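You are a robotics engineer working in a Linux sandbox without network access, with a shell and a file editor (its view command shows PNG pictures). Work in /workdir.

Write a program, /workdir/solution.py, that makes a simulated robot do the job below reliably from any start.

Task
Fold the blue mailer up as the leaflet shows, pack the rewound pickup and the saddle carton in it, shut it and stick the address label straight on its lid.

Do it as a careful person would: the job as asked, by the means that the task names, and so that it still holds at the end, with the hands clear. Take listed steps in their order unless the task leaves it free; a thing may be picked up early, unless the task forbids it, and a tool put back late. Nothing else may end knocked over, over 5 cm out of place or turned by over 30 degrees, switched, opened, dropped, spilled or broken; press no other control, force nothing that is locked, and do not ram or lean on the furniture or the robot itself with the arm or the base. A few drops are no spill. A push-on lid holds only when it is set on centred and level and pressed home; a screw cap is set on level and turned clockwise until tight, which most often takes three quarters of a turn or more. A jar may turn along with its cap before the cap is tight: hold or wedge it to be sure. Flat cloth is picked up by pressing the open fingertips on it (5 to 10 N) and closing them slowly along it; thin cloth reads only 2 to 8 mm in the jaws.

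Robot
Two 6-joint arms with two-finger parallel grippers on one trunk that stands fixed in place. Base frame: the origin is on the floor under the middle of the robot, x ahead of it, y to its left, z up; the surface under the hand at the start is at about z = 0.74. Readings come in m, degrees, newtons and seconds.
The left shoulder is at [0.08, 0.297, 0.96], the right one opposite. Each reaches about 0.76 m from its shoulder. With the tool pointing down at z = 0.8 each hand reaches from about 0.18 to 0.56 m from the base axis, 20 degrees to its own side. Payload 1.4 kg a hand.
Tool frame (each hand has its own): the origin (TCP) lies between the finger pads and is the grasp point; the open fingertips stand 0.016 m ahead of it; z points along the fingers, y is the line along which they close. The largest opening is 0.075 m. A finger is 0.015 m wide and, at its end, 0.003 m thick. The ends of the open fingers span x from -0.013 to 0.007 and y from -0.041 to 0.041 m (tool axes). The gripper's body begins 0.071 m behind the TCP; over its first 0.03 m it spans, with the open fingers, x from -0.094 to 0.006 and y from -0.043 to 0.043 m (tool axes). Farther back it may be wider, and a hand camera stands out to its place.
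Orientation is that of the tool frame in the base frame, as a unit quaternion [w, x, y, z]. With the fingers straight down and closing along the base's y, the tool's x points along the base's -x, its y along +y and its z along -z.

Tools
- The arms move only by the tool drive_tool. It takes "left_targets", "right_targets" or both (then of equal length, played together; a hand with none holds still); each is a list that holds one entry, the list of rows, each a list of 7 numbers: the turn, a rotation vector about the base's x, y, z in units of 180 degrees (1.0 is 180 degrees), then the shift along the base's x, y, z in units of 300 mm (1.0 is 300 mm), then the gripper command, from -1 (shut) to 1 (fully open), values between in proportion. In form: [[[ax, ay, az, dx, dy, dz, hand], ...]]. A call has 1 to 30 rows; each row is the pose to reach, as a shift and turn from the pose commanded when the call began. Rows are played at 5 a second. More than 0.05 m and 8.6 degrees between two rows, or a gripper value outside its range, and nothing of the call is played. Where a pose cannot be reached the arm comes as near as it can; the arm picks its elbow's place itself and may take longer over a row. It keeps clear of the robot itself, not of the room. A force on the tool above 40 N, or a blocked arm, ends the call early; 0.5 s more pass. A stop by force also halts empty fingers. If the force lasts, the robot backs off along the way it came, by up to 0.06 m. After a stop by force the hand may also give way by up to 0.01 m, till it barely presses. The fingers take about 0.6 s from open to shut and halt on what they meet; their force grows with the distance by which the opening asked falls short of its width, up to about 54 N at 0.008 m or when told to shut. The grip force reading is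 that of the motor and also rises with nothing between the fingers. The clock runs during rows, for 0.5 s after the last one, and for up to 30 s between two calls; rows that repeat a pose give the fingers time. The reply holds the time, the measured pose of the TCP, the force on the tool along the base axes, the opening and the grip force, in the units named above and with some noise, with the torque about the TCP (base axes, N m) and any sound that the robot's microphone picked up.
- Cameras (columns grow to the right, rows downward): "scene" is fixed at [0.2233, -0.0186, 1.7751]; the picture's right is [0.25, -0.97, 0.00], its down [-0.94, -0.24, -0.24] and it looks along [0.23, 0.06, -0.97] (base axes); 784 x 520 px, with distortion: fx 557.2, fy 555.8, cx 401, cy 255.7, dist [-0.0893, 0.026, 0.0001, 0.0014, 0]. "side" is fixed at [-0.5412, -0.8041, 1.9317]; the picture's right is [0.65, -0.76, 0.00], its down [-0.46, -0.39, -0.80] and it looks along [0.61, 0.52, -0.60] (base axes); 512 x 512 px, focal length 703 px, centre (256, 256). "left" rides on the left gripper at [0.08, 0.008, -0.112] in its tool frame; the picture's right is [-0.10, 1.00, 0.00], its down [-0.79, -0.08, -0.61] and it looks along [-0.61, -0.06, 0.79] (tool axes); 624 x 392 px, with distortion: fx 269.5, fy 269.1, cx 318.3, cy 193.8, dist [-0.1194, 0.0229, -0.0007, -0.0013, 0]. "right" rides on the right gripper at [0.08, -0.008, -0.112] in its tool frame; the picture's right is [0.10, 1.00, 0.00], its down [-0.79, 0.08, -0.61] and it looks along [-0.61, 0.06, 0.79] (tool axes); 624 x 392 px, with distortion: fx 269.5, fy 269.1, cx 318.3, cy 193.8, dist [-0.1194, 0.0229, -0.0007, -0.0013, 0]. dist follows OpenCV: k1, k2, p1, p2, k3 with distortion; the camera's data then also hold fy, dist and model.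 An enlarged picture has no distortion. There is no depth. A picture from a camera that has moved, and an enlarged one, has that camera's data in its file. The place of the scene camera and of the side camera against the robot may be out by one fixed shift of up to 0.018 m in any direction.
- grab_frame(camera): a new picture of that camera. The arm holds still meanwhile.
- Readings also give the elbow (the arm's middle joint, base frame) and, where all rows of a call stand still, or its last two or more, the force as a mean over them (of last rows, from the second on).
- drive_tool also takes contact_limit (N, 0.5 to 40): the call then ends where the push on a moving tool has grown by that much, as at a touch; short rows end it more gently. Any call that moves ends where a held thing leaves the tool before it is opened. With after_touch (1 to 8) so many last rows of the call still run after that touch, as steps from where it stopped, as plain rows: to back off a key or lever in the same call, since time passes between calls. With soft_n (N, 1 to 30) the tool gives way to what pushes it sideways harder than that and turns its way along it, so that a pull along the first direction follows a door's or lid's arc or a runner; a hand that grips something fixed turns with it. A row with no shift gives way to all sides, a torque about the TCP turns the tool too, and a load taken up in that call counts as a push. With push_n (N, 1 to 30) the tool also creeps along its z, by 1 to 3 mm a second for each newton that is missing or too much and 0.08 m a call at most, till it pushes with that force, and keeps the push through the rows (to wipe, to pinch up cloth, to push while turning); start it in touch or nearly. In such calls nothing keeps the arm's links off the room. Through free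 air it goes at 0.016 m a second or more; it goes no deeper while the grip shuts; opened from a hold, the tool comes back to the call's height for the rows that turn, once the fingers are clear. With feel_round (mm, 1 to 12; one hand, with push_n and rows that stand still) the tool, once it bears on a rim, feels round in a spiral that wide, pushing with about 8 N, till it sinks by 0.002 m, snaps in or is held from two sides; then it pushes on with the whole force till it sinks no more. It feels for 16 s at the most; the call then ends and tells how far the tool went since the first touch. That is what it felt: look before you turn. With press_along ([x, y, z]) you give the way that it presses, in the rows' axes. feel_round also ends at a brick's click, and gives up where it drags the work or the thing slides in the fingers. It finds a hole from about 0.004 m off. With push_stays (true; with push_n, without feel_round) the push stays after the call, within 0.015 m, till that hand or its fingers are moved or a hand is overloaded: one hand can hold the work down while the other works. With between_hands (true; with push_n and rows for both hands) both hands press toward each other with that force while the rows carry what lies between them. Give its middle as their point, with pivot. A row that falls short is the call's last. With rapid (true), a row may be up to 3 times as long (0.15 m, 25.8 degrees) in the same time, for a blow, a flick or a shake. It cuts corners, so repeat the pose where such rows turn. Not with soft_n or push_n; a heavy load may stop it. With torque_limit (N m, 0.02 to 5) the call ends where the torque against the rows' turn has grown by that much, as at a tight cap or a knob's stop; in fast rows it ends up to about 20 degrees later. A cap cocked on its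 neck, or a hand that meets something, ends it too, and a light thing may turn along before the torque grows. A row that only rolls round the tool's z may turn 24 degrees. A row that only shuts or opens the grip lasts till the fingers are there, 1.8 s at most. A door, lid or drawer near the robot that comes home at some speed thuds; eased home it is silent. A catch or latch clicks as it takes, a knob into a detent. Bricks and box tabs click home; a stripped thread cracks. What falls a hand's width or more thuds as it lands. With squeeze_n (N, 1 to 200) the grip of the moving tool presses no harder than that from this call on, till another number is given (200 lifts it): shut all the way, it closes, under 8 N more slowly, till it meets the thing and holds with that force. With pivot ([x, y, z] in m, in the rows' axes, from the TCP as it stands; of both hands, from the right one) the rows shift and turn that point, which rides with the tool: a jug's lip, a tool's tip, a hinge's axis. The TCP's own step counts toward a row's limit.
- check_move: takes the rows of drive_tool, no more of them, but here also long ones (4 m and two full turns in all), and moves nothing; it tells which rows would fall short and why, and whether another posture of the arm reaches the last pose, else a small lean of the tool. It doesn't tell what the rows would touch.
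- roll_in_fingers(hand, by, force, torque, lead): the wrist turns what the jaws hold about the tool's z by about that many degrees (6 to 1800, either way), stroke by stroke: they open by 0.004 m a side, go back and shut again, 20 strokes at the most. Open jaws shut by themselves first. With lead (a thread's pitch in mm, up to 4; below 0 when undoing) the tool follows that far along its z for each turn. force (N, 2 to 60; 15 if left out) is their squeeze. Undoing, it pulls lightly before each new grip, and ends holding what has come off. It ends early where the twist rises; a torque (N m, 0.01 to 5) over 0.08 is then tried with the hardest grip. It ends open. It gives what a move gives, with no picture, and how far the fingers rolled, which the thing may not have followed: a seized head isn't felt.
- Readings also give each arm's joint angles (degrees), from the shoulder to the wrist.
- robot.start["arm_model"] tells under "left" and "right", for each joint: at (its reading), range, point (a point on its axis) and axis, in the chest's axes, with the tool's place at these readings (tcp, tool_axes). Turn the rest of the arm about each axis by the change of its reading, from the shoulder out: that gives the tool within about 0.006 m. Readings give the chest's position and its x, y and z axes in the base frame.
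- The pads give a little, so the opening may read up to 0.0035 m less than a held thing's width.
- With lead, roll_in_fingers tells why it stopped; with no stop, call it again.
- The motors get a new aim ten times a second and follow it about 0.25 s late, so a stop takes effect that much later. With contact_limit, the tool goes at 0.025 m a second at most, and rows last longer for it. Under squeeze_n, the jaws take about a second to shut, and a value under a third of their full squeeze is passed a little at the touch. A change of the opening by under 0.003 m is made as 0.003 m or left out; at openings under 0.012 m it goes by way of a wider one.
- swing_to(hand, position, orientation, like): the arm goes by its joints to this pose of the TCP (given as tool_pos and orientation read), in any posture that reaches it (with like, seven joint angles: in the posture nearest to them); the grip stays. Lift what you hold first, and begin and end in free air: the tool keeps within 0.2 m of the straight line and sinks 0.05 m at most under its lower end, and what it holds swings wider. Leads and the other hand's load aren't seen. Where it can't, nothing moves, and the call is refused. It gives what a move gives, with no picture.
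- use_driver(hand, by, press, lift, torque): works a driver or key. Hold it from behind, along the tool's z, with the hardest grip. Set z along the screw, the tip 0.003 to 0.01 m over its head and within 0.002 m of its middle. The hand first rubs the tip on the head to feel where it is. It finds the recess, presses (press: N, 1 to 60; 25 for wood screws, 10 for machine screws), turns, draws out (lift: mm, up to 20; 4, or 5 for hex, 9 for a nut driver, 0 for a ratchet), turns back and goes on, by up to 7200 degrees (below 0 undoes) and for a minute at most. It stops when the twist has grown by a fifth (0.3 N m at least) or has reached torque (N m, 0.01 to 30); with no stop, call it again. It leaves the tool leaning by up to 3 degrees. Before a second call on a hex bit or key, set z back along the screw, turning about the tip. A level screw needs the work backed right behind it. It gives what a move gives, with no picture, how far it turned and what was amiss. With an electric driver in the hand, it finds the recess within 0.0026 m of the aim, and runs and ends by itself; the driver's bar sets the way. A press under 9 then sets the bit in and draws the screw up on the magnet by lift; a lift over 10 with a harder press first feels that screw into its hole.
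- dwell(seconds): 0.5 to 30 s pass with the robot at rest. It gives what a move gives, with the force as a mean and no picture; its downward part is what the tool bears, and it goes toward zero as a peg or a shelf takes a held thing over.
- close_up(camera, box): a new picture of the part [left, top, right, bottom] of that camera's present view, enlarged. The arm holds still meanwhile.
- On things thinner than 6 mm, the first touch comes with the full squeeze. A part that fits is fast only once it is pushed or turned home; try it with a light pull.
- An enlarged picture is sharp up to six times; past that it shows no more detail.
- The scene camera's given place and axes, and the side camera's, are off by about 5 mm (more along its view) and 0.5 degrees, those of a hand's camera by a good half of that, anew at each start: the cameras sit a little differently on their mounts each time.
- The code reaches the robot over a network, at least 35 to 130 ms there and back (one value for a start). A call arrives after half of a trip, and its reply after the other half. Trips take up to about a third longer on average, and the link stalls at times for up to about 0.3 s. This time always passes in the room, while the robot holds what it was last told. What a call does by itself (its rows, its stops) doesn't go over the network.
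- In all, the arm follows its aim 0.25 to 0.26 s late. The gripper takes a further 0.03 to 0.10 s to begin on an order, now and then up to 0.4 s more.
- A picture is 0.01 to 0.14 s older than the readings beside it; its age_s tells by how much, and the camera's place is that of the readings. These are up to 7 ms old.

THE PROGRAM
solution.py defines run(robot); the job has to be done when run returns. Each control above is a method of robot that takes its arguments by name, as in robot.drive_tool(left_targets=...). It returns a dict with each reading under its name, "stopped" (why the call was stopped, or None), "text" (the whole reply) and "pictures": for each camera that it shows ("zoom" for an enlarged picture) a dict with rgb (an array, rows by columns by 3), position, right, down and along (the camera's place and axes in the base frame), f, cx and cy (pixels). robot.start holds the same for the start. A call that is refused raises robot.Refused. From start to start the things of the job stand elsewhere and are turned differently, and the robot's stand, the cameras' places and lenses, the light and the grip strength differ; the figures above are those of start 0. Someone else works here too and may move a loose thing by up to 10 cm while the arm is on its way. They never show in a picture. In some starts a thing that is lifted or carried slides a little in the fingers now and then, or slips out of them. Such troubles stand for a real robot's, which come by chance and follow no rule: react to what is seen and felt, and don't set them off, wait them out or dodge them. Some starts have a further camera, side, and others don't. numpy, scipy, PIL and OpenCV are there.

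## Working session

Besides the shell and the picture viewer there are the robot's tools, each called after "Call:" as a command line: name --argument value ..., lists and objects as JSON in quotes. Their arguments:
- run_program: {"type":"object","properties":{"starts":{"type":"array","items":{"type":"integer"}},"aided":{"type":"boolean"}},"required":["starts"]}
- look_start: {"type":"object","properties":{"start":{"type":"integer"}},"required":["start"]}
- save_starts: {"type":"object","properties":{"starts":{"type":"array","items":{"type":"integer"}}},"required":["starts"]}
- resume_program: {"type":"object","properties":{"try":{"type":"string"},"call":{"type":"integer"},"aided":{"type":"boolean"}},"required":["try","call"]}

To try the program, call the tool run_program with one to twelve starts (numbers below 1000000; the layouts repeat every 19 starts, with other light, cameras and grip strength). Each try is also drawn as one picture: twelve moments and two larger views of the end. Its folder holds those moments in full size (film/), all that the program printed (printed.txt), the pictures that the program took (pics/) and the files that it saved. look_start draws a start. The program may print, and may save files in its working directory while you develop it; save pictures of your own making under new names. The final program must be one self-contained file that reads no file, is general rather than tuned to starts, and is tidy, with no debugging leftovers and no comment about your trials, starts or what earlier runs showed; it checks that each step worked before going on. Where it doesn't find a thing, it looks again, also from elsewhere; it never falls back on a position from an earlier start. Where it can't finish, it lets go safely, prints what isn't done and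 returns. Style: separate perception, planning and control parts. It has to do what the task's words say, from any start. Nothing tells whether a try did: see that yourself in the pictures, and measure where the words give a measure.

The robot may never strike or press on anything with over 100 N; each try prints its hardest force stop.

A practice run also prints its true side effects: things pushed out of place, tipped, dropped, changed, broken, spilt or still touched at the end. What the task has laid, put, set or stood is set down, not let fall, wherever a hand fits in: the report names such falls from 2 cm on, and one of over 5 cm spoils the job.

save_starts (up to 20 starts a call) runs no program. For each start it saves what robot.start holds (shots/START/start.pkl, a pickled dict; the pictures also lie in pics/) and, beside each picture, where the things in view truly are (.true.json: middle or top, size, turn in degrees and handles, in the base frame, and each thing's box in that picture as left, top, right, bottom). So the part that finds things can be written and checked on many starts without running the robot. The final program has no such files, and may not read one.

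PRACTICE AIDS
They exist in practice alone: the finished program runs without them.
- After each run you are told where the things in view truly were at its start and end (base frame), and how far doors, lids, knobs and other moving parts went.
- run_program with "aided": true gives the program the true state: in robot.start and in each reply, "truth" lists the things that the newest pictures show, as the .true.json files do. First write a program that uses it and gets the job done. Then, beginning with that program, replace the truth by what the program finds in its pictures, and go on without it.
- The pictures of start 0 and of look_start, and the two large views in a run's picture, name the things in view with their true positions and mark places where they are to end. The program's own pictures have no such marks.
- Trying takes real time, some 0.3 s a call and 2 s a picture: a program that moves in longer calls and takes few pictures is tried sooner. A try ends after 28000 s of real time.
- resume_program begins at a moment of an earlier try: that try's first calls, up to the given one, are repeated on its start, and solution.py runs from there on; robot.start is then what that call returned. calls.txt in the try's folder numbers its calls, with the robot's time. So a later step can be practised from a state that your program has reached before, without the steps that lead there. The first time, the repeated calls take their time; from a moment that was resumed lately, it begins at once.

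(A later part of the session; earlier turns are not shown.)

```bash
cd /workdir && wc -l src/*.py && cat src/55_strokes.py
```

```text
   102 src/10_geometry.py
   158 src/20_things.py
   143 src/30_arm.py
   315 src/40_perception.py
   167 src/45_tracking.py
   208 src/50_planning.py
   605 src/55_strokes.py
   198 src/57_places.py
   178 src/60_control.py
   611 src/70_job.py
  2685 total
# ======================================================================================
# Planning: the strokes that fold the card
# ======================================================================================

def all_attitudes():
    """The hand's axes for every lean up to 72 degrees and every roll."""
    leans = [np.eye(3)] + [turn((cos(way), sin(way), 0), 12 * ring) for ring in range(1, 7)
                           for way in np.arange(0, 360, 360 / (8, 12, 18, 24, 36, 36)[ring - 1])]
    return np.array([lean @ turn(Z, roll) @ DOWN for lean in leans for roll in np.arange(0, 360, 22.5)])


ATTITUDES = all_attitudes()
LEANS = np.degrees(np.arccos(-ATTITUDES[:, 2, 2]))
LIFT_OPENING = 44.0
TUCK_FOLD = 120.0
PIN_FORCE, DRAG = 22.0, 1.2
LATCH_FORCES = (10, 15, 20, 25)
LABEL_FREE, LABEL_DROOP, LABEL_HOVER = 71.0, 4.0, 30.0
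OUTER, INNER = -1, 1
CAMERA, SIGHT = np.array([80.0, 0, -128]), unit((-0.35, 0, 0.94))
TIP_BALLS = HAND_BALLS[HAND_BALLS[:, 2] > -50]


def tip_poses(mailer, point, *normals):
    """Poses of the shut fingers whose tip rests, at a point, on planes with these normals."""
    axes = mailer.frame[:3, :3] @ ATTITUDES
    return pose(point + sum((np.abs(normal @ axes) @ (6.5, 3, 0))[:, None] * normal for normal in normals), axes)


def grip_axes(panel, slope, slant, sign):
    """Axes, in the flat blank's frame, of a hand that meets a panel's free edge.

    The fingers close across a plane that rises from the crease at the slope, and slant within that plane."""
    back = turn(Z, slant) @ PANELS[panel].outward
    return turn(PANELS[panel].axis, slope) @ np.c_[np.cross(back, sign * Z), sign * Z, -back]


def grip_pose(mailer, panel, tip, slant, sign):
    """The fingers on both faces of a panel, their tips at a point of the flat blank."""
    return mailer.panel_frames()[panel] @ pose((*tip, CARD / 2), grip_axes(panel, 0, slant, sign))


def push_stop(mailer, panel, point, force=0.0, gap=0.0, face=OUTER, finger=0, opening=0.0, touch=(), attitudes=ATTITUDES,
              flank=8.0, **more):
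    """One finger (1 or -1), or both shut (0), on a face of a panel, the tip over a point of the flat blank.

    Where the finger leans past the panel's edge, its flank bears on that edge instead, which is avoided beyond some millimetres."""
    frame, outline, axes = mailer.panel_frames()[panel], PANELS[panel], mailer.frame[:3, :3] @ attitudes
    centres, radii = np.split(TIP_BALLS[finger * TIP_BALLS[:, 1] >= 0], [3], 1)
    balls = centres @ np.swapaxes(frame[:3, :3].T @ axes, 1, 2)
    beside = np.maximum(((balls[..., :2] + point) @ outline.normals.T - outline.limits).max(-1), 0)
    reach = np.sqrt(np.maximum(radii.T ** 2 - beside ** 2, 0))
    depths = np.where((reach > 0) | (radii.T < 1.6), reach - face * balls[..., 2], -np.inf)
    depth = depths.max(1)
    heights = CARD / 2 + face * (CARD / 2 + gap + depth)
    places = apply(frame, np.c_[np.tile(point, (len(depth), 1)), heights]) - finger * opening / 2 * axes[:, :, 1]
    stop = Stop(pose(places, axes), mailer, opening, -face * force * frame[:3, 2], (panel, *touch), **more)
    stop.cost += 1.7 * (1 + attitudes[:, 2, 2]) + ((depth - depths[:, radii[:, 0] < 2].max(1)) / flank) ** 2
    return stop


def bent(mailer, shares, slope):
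    """The mailer with a chain of creases bent further, each by its share, until the last panel has a slope."""
    more = max(slope - sum(mailer.angles[name] for name in shares), 0)
    return mailer.folded({name: mailer.angles[name] + share * more for name, share in shares.items()})


def pad_stop(mailer, panel, shares, point, lean, slant, sign, below=0.0, beyond=0.0, press=0.0, lift=0.0,
             opening=LIFT_OPENING, speed=30):
    """The end of the outer finger's pad at a point of a panel's underside, or below it or farther in."""
    frame = mailer.panel_frames()[panel]
    along = -frame[:3, :3] @ PANELS[panel].outward
    axes = mailer.frame[:3, :3] @ grip_axes(panel, 90 - lean, slant, sign)
    at = apply(frame, (*point, 0)) + beyond * along - below * Z
    at[2] = max(at[2], mailer.frame[2, 3] + 3 * sin(lean) + 6 * abs(sin(slant)))
    return Stop(pose(at + sign * axes[:, 1] * opening / 2, axes), mailer, opening, press * along + lift * frame[:3, 2],
                ("table", *shares), speed=speed, toward=frame[:3, 2])


def pry_stroke(mailer, panel, edge, shares, slope, slant, sign):
    """Press a finger's pad against a cut edge that lies on the table and draw it up by friction."""
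    def stop(state, **more):
        return pad_stop(state, panel, shares, edge, 7, slant, sign, **more)

    stops = [stop(mailer, below=-22, beyond=-6, speed=50), stop(mailer, below=9, beyond=-6, lift=-3.5),
             stop(mailer, below=9, beyond=5, press=7, lift=-3.5), stop(mailer, below=9, beyond=5, press=7, lift=-3)]
    stops += [stop(bent(mailer, shares, part * slope), beyond=5, press=7, lift=1.5 + part, speed=10 + 15 * part) for part in (0.1, 0.3, 0.5, 0.75, 1)]
    raised = stops[-1].mailer
    stops.append(stop(raised, beyond=-10, speed=60))
    stops[-1].mailer = mailer.sprung_back({name: (0.7 if len(shares) == 1 else 1) * raised.angles[name] for name in shares})
    return stops[:4], stops[4:-1], stops[-1:]


def scoop_stroke(mailer, panel, edge, tip, shares, slope, slant, sign):
    """Bring a finger under the edge of a panel that stands a little off the table, slide in and grip it."""
    def stop(state, lean, slanted, point=edge, **more):
        return pad_stop(state, panel, shares, point, lean, slanted * slant, sign, **more)

    stops = [stop(mailer, 12, 0.3, below=-20, beyond=-9, speed=50), stop(mailer, 12, 0.3, below=9, beyond=-9, lift=-1.5),
             stop(mailer, 12, 0.3, below=9, beyond=2, press=4.5, lift=-1.5)]
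    for part in (0.4, 0.55, 0.7, 0.85, 1):
        stops.append(stop(bent(mailer, shares, part * slope), 12 + (78 - slope) * (part - 0.25) / 0.75, part,
                          below=4, beyond=4 * part + 2, press=5 - 3 * part, lift=1))
    state = stops[-1].mailer
    stops.append(stop(state, 90 - slope, 1, tip, opening=16))
    stops[-1].ignore = (panel,)
    return stops + [Stop(grip_pose(state, panel, tip, slant, sign), state, 0, touch=("table", *shares), ignore=(panel,), speed=25)]


def hold_down(mailer, wall, angle, opening):
    """The force with which a hand that turns a wall has to keep the base on the table."""
    return -Z * (0 if opening else 0.7 + mailer.torque(wall, angle) / 80)


def ear_grip(mailer, wall, side, tip, slant, sign):
    """Makes the stops of a hand that holds a wall's ear; the ear may be bent to any angle that leaves it room."""
    s, w, ear = SIDE[side], 1 if wall == "back" else -1, f"{side} {wall} ear"

    def stop(angle, opening=0.0, back=0.0, bends=np.arange(0, 61, 7.5), speed=45):
        bends = np.array([bend for bend in bends if 43.5 * sin(bend - 4) * -cos(angle) < 3.5 * sin(angle)] or [0])
        poses = [grip_pose(mailer.folded({wall: angle, ear: bend}), ear, (s * tip[0], w * tip[1]), s * w * slant, sign)
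                 @ pose(-back * Z) for bend in bends]
        return Stop(poses, mailer.folded({wall: angle}), opening, hold_down(mailer, wall, angle, opening),
                    ("table", wall, f"{side} wing"), (ear,), bends ** 2 / 2500, speed)
    return stop


def turn_and_leave(stop, mailer, wall, ear, first, top):
    """Turn a gripped wall to an angle; then back to where it will rest, and let go."""
    rested = mailer.sprung_back({wall: top}, held=True).folded({ear: min(mailer.angles[ear], 8)})
    rest, bend = rested.angles[wall], mailer.angles[ear] / 2
    there = [stop(angle) for angle in np.linspace(first, top, 2 + int((top - first) / 13))[1:-1]] + [stop(top, bends=[-6 if top < 120 else 0])]
    back = [stop(angle, speed=60) for angle in np.linspace(top, rest, 5)[1:]]
    for part, share in zip(back, (0.75, 0.5, 0.25, 0)):
        part.force = share * there[-1].force - (1 - share) * 0.7 * Z
    leave = [stop(rest, 26, away, np.maximum(bend + np.array([-15, -7, 0, 7]), 0), 60) for away in (0, 22, 45)]
    leave[-1].mailer = rested
    return there, back + leave


def raise_stroke(mailer, wall, side, top, tip, slope, slant, sign):
    """Scoop up an ear and turn its wall up by it: the stops to take hold, to turn, and to leave."""
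    s, w, ear = SIDE[side], 1 if wall == "back" else -1, f"{side} {wall} ear"
    take = scoop_stroke(mailer, ear, (s * 127.5, w * 76), (s * tip[0], w * tip[1]), {ear: 1}, slope, s * w * slant, sign)
    mailer = mailer.sprung_back({ear: slope})
    return take, *turn_and_leave(ear_grip(mailer, wall, side, tip, slant, sign), mailer, wall, ear, mailer.angles[wall], top)


def regrip_stroke(mailer, wall, side, top, tip, ahead, slant, sign):
    """Grip the ear of a half-raised wall, the hand some degrees ahead of the wall, and turn the wall on."""
    ear, stop = f"{side} {wall} ear", ear_grip(mailer, wall, side, tip, slant, sign)
    first, bends = mailer.angles[wall] + ahead, np.maximum(mailer.angles[ear] + np.array([-15, -7, 0, 7]), 0)
    take = [stop(first, opening, away, bends) for opening, away in ((48, 45), (48, 22), (48, 0), (0, 0))]
    for part in take[:-1]:
        part.mailer = mailer
        part.poses[:, :3, 3] += stop(mailer.angles[wall], bends=bends[:1]).pose[:3, 3] - take[-1].pose[:3, 3]
    return take, *turn_and_leave(stop, mailer, wall, ear, first, top)


def edge_hold_stroke(mailer, panel, angles, tip, depth, slant, sign, press):
    """Grip a raised panel, which brings some creases to these angles, just to have a hold on the mailer."""
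    def stop(opening, away, state, press=0.0):
        axes = grip_pose(held, panel, tip, slant, sign)[:3, :3]
        return Stop(pose(grip_pose(state, panel, tip, slant, sign)[:3, 3], axes) @ pose(-away * Z), state, opening,
                    -Z * press, ("table", "tuck", *(name for name in PANELS if PANELS[name].parent == panel)), (panel,))

    held = mailer.folded(angles)
    opened = [stop(44, part * depth, mailer) for part in (0, 0.5, 1)]
    return opened[::-1] + [stop(0, 0, held)], [stop(0, 0, held, press)], [stop(0, 0, held)] + opened


def tipped(mailer, tilt=None):
    """The mailer rocked back until it lies on its lid, with its base and front wall in the air; or part of the way."""
    back = mailer.angles["back"] - (0 if mailer.angles["base"] > 10 else 3)
    return mailer.folded({"back": back, "base": back if tilt is None else tilt})


def tip_stroke(mailer, along):
    """Press the half-raised lid down to the table, where it stays."""
    def press(share, gap=0.0):
        return push_stop(tipped(mailer, share * tipped(mailer).angles["base"]), "lid", (along, 135), gap=gap, face=INNER, speed=45,
                         touch=("table", "back"))
    return [press(0, 14), press(0)], [press(share) for share in (0.3, 0.6, 0.9)], [press(1, 25)]


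def lay_stroke(mailer, along, first, top, slant, sign):
    """Grip the front wall of the tipped mailer, the fingers at some slope, and lay the base down with that wall upright."""
    def stop(tilt, slope, opening=0.0, away=0.0, state=None):
        held = mailer.folded({"base": tilt, "front": slope - tilt})
        grip = grip_pose(held, "front", (along, -91), slant, sign)
        grip[:3, 3] = grip_pose(state or held, "front", (along, -91), slant, sign)[:3, 3]
        return Stop(grip @ pose(-away * Z), state or held, opening, -Z * (0 if opening else 0.5 + (slope - tilt) / 40),
                    ("table", "front", *EARS["front"]), () if opening else ("front",), speed=60)

    mailer = tipped(mailer)
    tilt, rested = mailer.angles["base"], mailer.sprung_back({"front": top}).folded({"base": 0, "back": mailer.angles["back"] + 3})
    take = [stop(tilt, first, opening, away, mailer) for opening, away in ((56, 42), (56, 20), (56, 0), (0, 0))]
    there = [stop(tilt * (1 - share), first + share * (top - first)) for share in (0.25, 0.5, 0.75, 1)]
    return take, there, [stop(0, 76), stop(0, 76, 50, 0, rested), stop(0, 76, 50, 30, rested)]


def front_stroke(mailer, along):
    """Push the half-raised front wall right over."""
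    def push(angle, load=1.0, gap=0.0, reach=46):
        return push_stop(mailer.folded({"front": angle}), "front", (along, -HALF_DEPTH - reach), load * mailer.torque("front", angle) / reach,
                         gap, touch=EARS["front"], speed=45)

    now, rest = mailer.angles["front"], mailer.sprung_back({"front": FULL_FOLD}, held=True).angles["front"]
    there = [push(angle) for angle in (60, 76, 92, 108, 124, 137, 147) if angle > now + 4]
    return [push(now, 0, 12), push(now, 0)], there, [push(130, 0.6), push(112, 0.3), push(95, 0), push(rest, 0, 10)]


def ear_stroke(mailer, wall, side):
    """Push the ear of a raised wall right round; low down, and dragging it down so that the wall stays up.

    The ear of a wall that is all but upright is first dragged up, or it would dig into the side flap."""
    s, w, ear = SIDE[side], 1 if wall == "back" else -1, f"{side} {wall} ear"

    def push(angle, load=0.0, gap=0.0, drag=0.0):
        state = mailer.folded({ear: angle, wall: mailer.angles[wall] + drag * max(84 - mailer.angles[wall], 0)})
        stop = push_stop(state, ear, (s * 117, w * (69 - 6 * drag)), load * mailer.torque(ear, angle) / 37, gap, touch=("table", "base"), flank=1.0, speed=55)
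        stop.force[2] -= 1.2 * drag * (load > 0)
        return stop

    now, up = mailer.angles[ear], np.clip((mailer.angles[wall] - 80) / 6, 0, 1)
    course = ((25, 2, -up), (50, 2, -up), (75, 1.5, 0.3 - up), (100, 1, 0.7), (120, 1, 1), (138, 0.7, 1), (152, 0.5, 1))
    there = [push(angle, load, 0, drag) for angle, load, drag in course if angle > now + 5]
    return [push(now, 0, 13), push(now)], there, [push(130, 0.5, 0, 1), push(105, 0.1, 0, 1), push(88, 0, 3, 1), push(88, 0, 14)]


def side_creases(side):
    return [f"{side} {part}" for part in ("outer", "top", "inner")]


def side_parts(side):
    return [*side_creases(side), f"{side} front ear", f"{side} back ear"]


def flap_stop(mailer, side, sign, part, reach, wall, hem, lean, opening=0.0, inward=0.0, up=0.0, gap=0.0, speed=35):
    """The inner finger on a side flap's inner wall, or the outer finger on its outer wall; the fingers close across the creases."""
    s, (outer, top, inner), panel = SIDE[side], side_creases(side), f"{side} {part}"
    ears = [f"{side} {wall} ear" for wall in EARS]
    angles = {outer: wall, top: min(hem, 90), inner: hem - 90} | dict.fromkeys(ears, wall)
    state = mailer.folded({name: max(angle, mailer.angles[name]) for name, angle in angles.items()})
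    attitudes = np.array([grip_axes(outer, 90 - lean, s * slant, sign) for slant in range(-40, 11, 10)])
    stop = push_stop(state, panel, (PANELS[panel].hinge[0] + s * reach, 0), 0, gap, OUTER, sign if panel == inner else -sign, opening,
< truncated lines 259-331 >
...d, lid in course if angle > now + 5]
    return [push(now, 0, 13), push(now)], there, [push(132, 0.5), push(108, 0.1), push(88, 0, 3), push(88, 0, 14)]


def shut_stroke(mailer, leaning, slant, sign):
    """Wedge lid and tuck between the fingers, lower them until the tuck is behind the front wall, and press the lid home.

    The tuck is bent no further than it must be, since its spring is what keeps the lid shut."""
    def stop(lid, lean, depth, opening, press=0.0, down=0.0, gap=0.0):
        frame = mailer.folded({"lid": lid}).panel_frames()["lid"]
        behind, across = apply(frame, (0, LID_END - depth, -gap)), mailer.direction(0, -cos(leaning * lean), -sin(leaning * lean))
        _, along, inside = apply(inverse(frame), behind + opening * across) - (0, LID_END, CARD)
        tuck = np.clip(np.degrees(np.arctan2(inside, along)), min(mailer.angles["tuck"], 90), 180) if inside > 0 else 90
        back = turn(across, slant) @ np.cross(across, mailer.direction(1, 0))
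        axes = np.c_[np.cross(back, sign * across), sign * across, -back]
        return Stop(pose(behind + across * opening / 2 + 6 * abs(sin(slant)) * back, axes), mailer.folded({"lid": lid, "tuck": tuck}),
                    opening, press * frame[:3, 2] - down * Z, ("lid", "tuck", "front"), speed=32, toward=frame[:3, 2])

    now = mailer.angles["lid"]
    take = [stop(now, now / 2, *row) for row in ((-44, 48, 0, 0, 11), (-16, 48, 0, 0, 11), (4, 47, 0, 2, 10), (14, 42, 0, 3, 5), (25, 37, 0, 3.5))]
    lower = [stop(*row) for row in ((14, 6, 27, 36, 2, 3), (28, 14, 30, 35, 3, 2), (42, 22, 32, 35, 3, 1), (56, 29, 34, 34, 3), (68, 34, 35, 34, 3), (76, 36, 35, 35, 3))
             if row[0] > now + 5]
    home = [stop(*row) for row in ((76, 22, 34, 42, 3), (78, 8, 31, 52, 3), (84, 0, 28, 60, 3), (96, 0, 26, 60, 8))]
    return take, lower + home, [stop(90, 0, 26, 60), stop(90, 0, 26, 60, gap=25)]


def spots_near(x, y, xs, ys):
    """Places to hold the card down, each with a cost for its distance from the best."""
    return [(a, b, np.hypot(a - x, b - y) / 30) for a in xs for b in ys]


def ear_spots(wall, side):
    s, w = SIDE[side], 1 if wall == "back" else -1
    return spots_near(-s * 10, w * 10, [-s * x for x in (10, 35, 50)], [w * y for y in (-15, 10)])


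def far_spots(side):
    return spots_near(-SIDE[side] * 45, 0, [-SIDE[side] * x for x in (25, 45, 60)], (-18, 0, 18))


def pry_ways(mailer, panel):
    """Ways to lift an ear or a side flap that lies on the table, so that it stays a little off it."""
    side, part = panel.split()[:2]
    s = SIDE[side]
    if part in EARS:
        edges, shares, slope, spots = [(s * 127.5, 76 if part == "back" else -76)], {panel: 1}, 42, ear_spots(part, side)
    else:
        edges, shares, slope, spots = [(s * 204.3, y) for y in (-22, 22)], dict(zip(side_creases(side), (0.03, 0.27, 0.7))), 51, far_spots(side)
    return [Way(side, abs(slant) / 10, pry_stroke, panel, edge, shares, slope, slant, sign, spots=spots, pushes=True)
            for edge in edges for slant in (0, 20, -20) for sign in (1, -1)]


def raise_ways(mailer):
    return [Way(hand, (100 - top) / 10, raise_stroke, "back", hand, top, (109, 88), 45, slant, SIDE[hand],
                spots=ear_spots("back", hand), lifts=f"{hand} back ear")
            for hand in HANDS for top in (100, 88) for slant in (31, 34)]


def tip_ways(mailer):
    return [Way(hand, 0, tip_stroke, SIDE[hand] * 45) for hand in HANDS]


def lay_ways(mailer):
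    return [Way(hand, (first - 60) / 25 + (100 - top) / 40 + slant / 40, lay_stroke, SIDE[hand] * 32, first, top, SIDE[hand] * slant, sign)
            for hand in HANDS for first in (60, 76) for top in (100, 90) for slant in (0, 22) for sign in (1, -1)]


def front_ways(mailer):
    return [Way(hand, along / 60, front_stroke, SIDE[hand] * along,
                spots=spots_near(0, 15, [-SIDE[hand] * x for x in (0, 15, 30, 45)], (10, 30))) for hand in HANDS for along in (22, 40)]


def overfold_ways(mailer):
    return [Way(hand, ahead / 25 + mailer.angles[f"{OTHER[hand]} back ear"] / 10, regrip_stroke, "back", hand, 143, (111, 85), ahead, slant, -SIDE[hand],
                spots=spots_near(-SIDE[hand] * 120, 0, [-SIDE[hand] * x for x in (120, 135, 165)], (-30, 0)))
            for hand in HANDS for ahead in (12, 22) for slant in (55, 59)]


def ear_ways(mailer, wall, side):
    return [Way(side, 0, ear_stroke, wall, side, spots=far_spots(side))]


def stand_ways(mailer, side):
    return [Way(side, 0, stand_stroke, side, sign, holds=front_hold_ways(mailer, OTHER[side], 12, 92), tilts=True) for sign in (1, -1)]


def roll_ways(mailer, side):
    """Unless a wall is upright, its ears are in the way. The front wall stays so by itself, the back wall only once a side is latched."""
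    hand = OTHER[side]
    holds = front_hold_ways(mailer, hand, 10) if mailer.angles[f"{hand} inner"] > 70 else lid_hold_ways(mailer, hand, 88)
    return [Way(side, 0, roll_stroke, side, sign, holds=holds) for sign in (1, -1)]


def front_hold_ways(mailer, hand, press=0.7, least=76):
    return [Way(hand, 0.3 + abs(slant - 20) / 50, edge_hold_stroke, "front", {"front": max(min(mailer.angles["front"], 89), least)},
                (SIDE[hand] * 30, -93), 42, SIDE[hand] * slant, sign, press) for slant in (0, 22, 38) for sign in (1, -1)]


def lid_hold_ways(mailer, hand, back):
    s = SIDE[hand]
    return [Way(hand, abs(slant - 56) / 40, lid_hold_stroke, hand, -s * slant, sign, mailer.angles["back"], back)
            for slant, sign in ((40, -s), (52, -s), (64, -s), (74, s), (82, s))]


def tuck_ways(mailer):
    return [Way(hand, along / 60, tuck_stroke, SIDE[hand] * along, holds=lid_hold_ways(mailer, OTHER[hand], mailer.angles["back"]), pushes=True)
            for hand in HANDS for along in (-10, 10, 35)]


def wing_ways(mailer, side):
    return [Way(side, 0, wing_stroke, side, holds=front_hold_ways(mailer, OTHER[side], 12), pushes=True)]


def shut_ways(mailer):
    return [Way(hand, abs(slant) / 15 + 4 * (1 - leaning), shut_stroke, leaning, slant, sign, pushes=True)
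            for hand in HANDS for leaning in (1, 0.8) for slant in (0, 15, -15) for sign in (1, -1)]


def ear_hold_stroke(mailer, wall, side, slant, sign):
    """Scoop up the ear of a flat wall just to have a hold on the mailer."""
    take = raise_stroke(mailer, wall, side, 0, (105, 80), 45, slant, sign)[0]
    held = take[-1]
    leave = [held] + [Stop(held.pose @ pose(-away * Z), held.mailer, 18, touch=held.touch, ignore=held.ignore) for away in (0, 20, 45)]
    leave[-1].mailer = mailer.sprung_back({f"{side} {wall} ear": 45})
    return take, [], leave


def holding_ways(mailer):
    """Ways to take hold of the mailer in order to slide it."""
    ways = []
    for hand, (wall, angle) in itertools.product(HANDS, ((wall, mailer.angles[wall]) for wall in EARS)):
        s = SIDE[hand]
        if angle < 12:
            ways += [Way(hand, 3 + abs(slant) / 30, ear_hold_stroke, wall, hand, slant, s, spots=ear_spots(wall, hand), lifts=f"{hand} {wall} ear")
                     for slant in (0, 20, -15)]
        elif wall == "front" and angle > 40:
            ways += front_hold_ways(mailer, hand)
    return ways


def carry(stop, goal):
    """Stops that slide the mailer to another place, against its drag, while the hand holds it as at this stop."""
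    start = stop.mailer.frame
    count = int(np.ceil(np.linalg.norm((goal - start)[:2, 3]) / 50 + np.linalg.norm(turn_between(start, goal)) / 14 - 0.01))
    stops = [stop.at(blend(start, goal, (i + 1) / count)) for i in range(count)]
    for before, after in zip([stop] + stops, stops):
        after.force += DRAG * unit((after.pose - before.pose)[:3, 3])
    return stops


def thing_stop(mailer, name, frame, pitch, roll, apart, up, opening, speed=55):
    """The fingers across a thing's width, or some way above that."""
    grip = pose((0, 0, 6), turn(Y, pitch) @ turn(Z, roll) @ DOWN)
    stop = Stop(pose(up * Z) @ frame @ grip, mailer, min(SIZES[name][1] + opening, 72), speed=speed,
                touch=("table", "base", "front", "back", "lid", "tuck"), ignore=(name,))
    stop.apart = apart
    return stop


def pick_stroke(mailer, name, start, pitch, roll):
    stop = functools.partial(thing_stop, mailer, name, start, pitch, roll, True)
    return [stop(55, 30), stop(25, 30), stop(0, 30, 40), stop(0, -7, 30)], [stop(22, -7)], []


def transfer_stroke(mailer, name, start, pitch, roll, goal):
    """Grip a thing; lift it and lower it at a goal, from over the box's walls if that is where it goes; and leave it."""
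    in_box = np.linalg.norm(goal[:3, 3] - mailer.point(0, 0)) < 60
    take, lift, _ = pick_stroke(mailer, name, start, pitch, roll)
    stop, high = functools.partial(thing_stop, mailer, name, goal, pitch, roll, not in_box), 72 if in_box else 22
    return take, lift + [stop(high, -7), stop(high / 2, -7), stop(8, -7), stop(-1, -7, 20)], [stop(0, 4, 20), stop(35, 4), stop(75, 4)]


def pick_ways(name, start):
    return [Way(hand, abs(pitch) / 30, pick_stroke, name, start, pitch, roll) for hand in HANDS for roll in (0, 180) for pitch in (0, 14, -14, 26, -26, 38, -38)]


def transfer_ways(picks, goals):
    """Ways to take a thing to one of some (pose, cost) goals after one of some ways to pick it up."""
    return [Way(pick.hand, pick.cost + cost, transfer_stroke, *pick.details, goal @ pose(axes=turn(Z, flip)))
            for pick in picks for goal, cost in goals for flip in (0, 180)]


def berths(mailer, name):
    """Where a thing is set down in the box, as (pose, cost); tilted a little for the hand to clear the lid."""
    rows = {"carton": ((19, 17), (19, 23)), "pickup": ((-15, 4), (-13, 8))}[name]
    return [(mailer.frame @ pose((0, y, CARD + SIZES[name][1] / 2 * sin(tilt)), turn(X, tilt)), i / 2) for i, (y, tilt) in enumerate(rows)]


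def label_stop(mailer, label, grip, tip, opening=0.0, away=0.0, speed=40):
    """The fingers, at a slope and a slant, on the near end of a label; their tips at a point in the frame where it lies."""
    slope, slant, sign = grip
    across = turn(X, -slope) @ Z
    back = turn(across, slant) @ turn(X, -slope) @ -Y
    axes = np.c_[np.cross(back, sign * across), sign * across, -back]
    return Stop(label @ pose(tip + (away + 6 * abs(sin(slant))) * back, axes), mailer, opening, touch=("lid",), ignore=("feeder",), speed=speed)


def peel_stroke(mailer, label, grip):
    """Grip the end of the label that overhangs the feeder, and peel the label off."""
    def stop(lifted, *more, up=0.0):
        stop = label_stop(mailer, label, grip, (0, lifted - 40, up) - (lifted - 16) * turn(X, -grip[0]) @ Y, *more)
        stop.apart = True
        return stop

    return [stop(25, 52, 45), stop(25, 52, 20), stop(25, 52), stop(25, 0, 0, 25)], [stop(45), stop(65), stop(80)], [stop(80, up=45)]


def hanging_label(slope, up):
    """The pose, in the mailer's frame, of the label at a slope with its far end some way above where that is to be stuck."""
    return pose(np.add(LABEL_ON_LID, (0, 40, up)), turn(X, -slope)) @ pose(-40 * Y)


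def stick_stroke(mailer, grip, amiss=np.eye(4)):
    """Set the far end of the held label on the lid, lower the rest about it, and draw the fingers out.

    Amiss is how the label is off its expected place in the fingers."""
    def stop(slope, *more, up=0.0):
        chord, label = LABEL_FREE * (1 - 0.1 * np.radians(hanging - slope) ** 2), hanging_label(slope, up)
        flat = mailer.frame @ label @ inverse(label @ amiss) @ pose(LABEL_ON_LID)
        return label_stop(mailer, flat, grip, (0, 40, up) - chord * turn(X, -slope) @ Y, *more)

    hanging = grip[0] + LABEL_DROOP
    there = [stop(slope) for slope in np.linspace(hanging, 12, 5)]
    return [stop(hanging, up=LABEL_HOVER), stop(hanging, up=6)], there, [stop(12, 8, away) for away in (0, 14, 28, 50)]


def look_stroke(mailer, target, side):
    """The hand's camera looks at a point of the mailer, at best from a given side."""
    axes, askew = mailer.frame[:3, :3] @ ATTITUDES, np.degrees(np.arccos(-ATTITUDES @ SIGHT @ unit(side)))
    return [Stop(pose(mailer.point(*target) - axes @ (CAMERA + 245 * SIGHT), axes), mailer, cost=askew ** 2 / 100)], [], []


def press_stroke(mailer, spots, pitch, roll):
    """Press on the lid at some spots (x, y, the fingers' opening), one after the other."""
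    def stop(x, y, opening, up, force=0.0):
        axes = turn(X, pitch) @ turn(Z, roll) @ DOWN
        return Stop(mailer.frame @ pose((x, y, LID_TOP + up + 6 * abs(sin(pitch))), axes), shut, opening, -force * Z, ("lid", "tuck"), speed=60)

    shut = mailer.folded({"lid": 91, "tuck": 89})
    presses = [stop(*spot, *press) for spot in spots for press in ((9,), (0, 4), (0, 10), (0, 10), (9,))]
    return [stop(*spots[0], 60)], presses, [stop(*spots[-1], 60)]


def peel_ways(label):
    return [Way("right", abs(slope - 42) / 10 + abs(slant) / 20, peel_stroke, label, (slope, slant, sign))
            for slope in (36, 45, 54) for slant in (0, 20, -20) for sign in (1, -1)]


def stick_ways(mailer, peels):
    return [Way("right", peel.cost, stick_stroke, peel.details[1], spots=spots_near(20, 18, (5, 20), (10, 25))) for peel in peels]


def press_ways(mailer, spots):
    return [Way(hand, abs(pitch) / 20 + (hand == "right"), press_stroke, spots, pitch, roll) for hand in HANDS for pitch in (0, 15, 28) for roll in (90, -90)]


def lying_flat(mailer):
    return [name for name in PANELS if abs(mailer.panel_frames()[name][2, 2]) > 0.995]


def pin_stop(mailer, spots, aside=0.0):
    """The stop of a hand that holds the card down, at best leaning aside (along X) by some degrees; spots are (x, y, cost)."""
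    steep = LEANS < 50
    leaning = 2.7 * ((ATTITUDES[steep, :2, 2] + (sin(aside), 0)) ** 2).sum(1) * (3 if aside else 1)
    cost = np.concatenate([leaning + extra for _, _, extra in spots])
    poses = np.concatenate([tip_poses(mailer, mailer.point(x, y, LID_TOP if mailer.angles["lid"] > 80 else CARD), Z)[steep] for x, y, _ in spots])
    return Stop(poses, mailer, 0, -PIN_FORCE * Z, ("table", *lying_flat(mailer)), cost=cost, speed=30)


def plan_pin(arm, room, stop, states, others):
    """Choose a pinning pose that is clear of the other arm and of the mailer in all its states."""
    order = np.argsort(stop.cost)
    best = np.inf
    for first in range(0, len(order), 400):
        chosen = order[first:first + 400]
        if stop.cost[chosen[0]] > best:
            break
        cost = rate(arm, room, stop, chosen, others)
        for state in states:
            chosen, cost = chosen[np.isfinite(cost)], cost[np.isfinite(cost)]
            cost = np.maximum(cost, rate(arm, room, Stop(stop.poses, state, stop.opening, touch=stop.touch), chosen, None))
        cost += stop.cost[chosen]
        if cost.min(initial=np.inf) < best:
            best, stop.pose = cost.min(), stop.poses[chosen[cost.argmin()]]
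    return best
```

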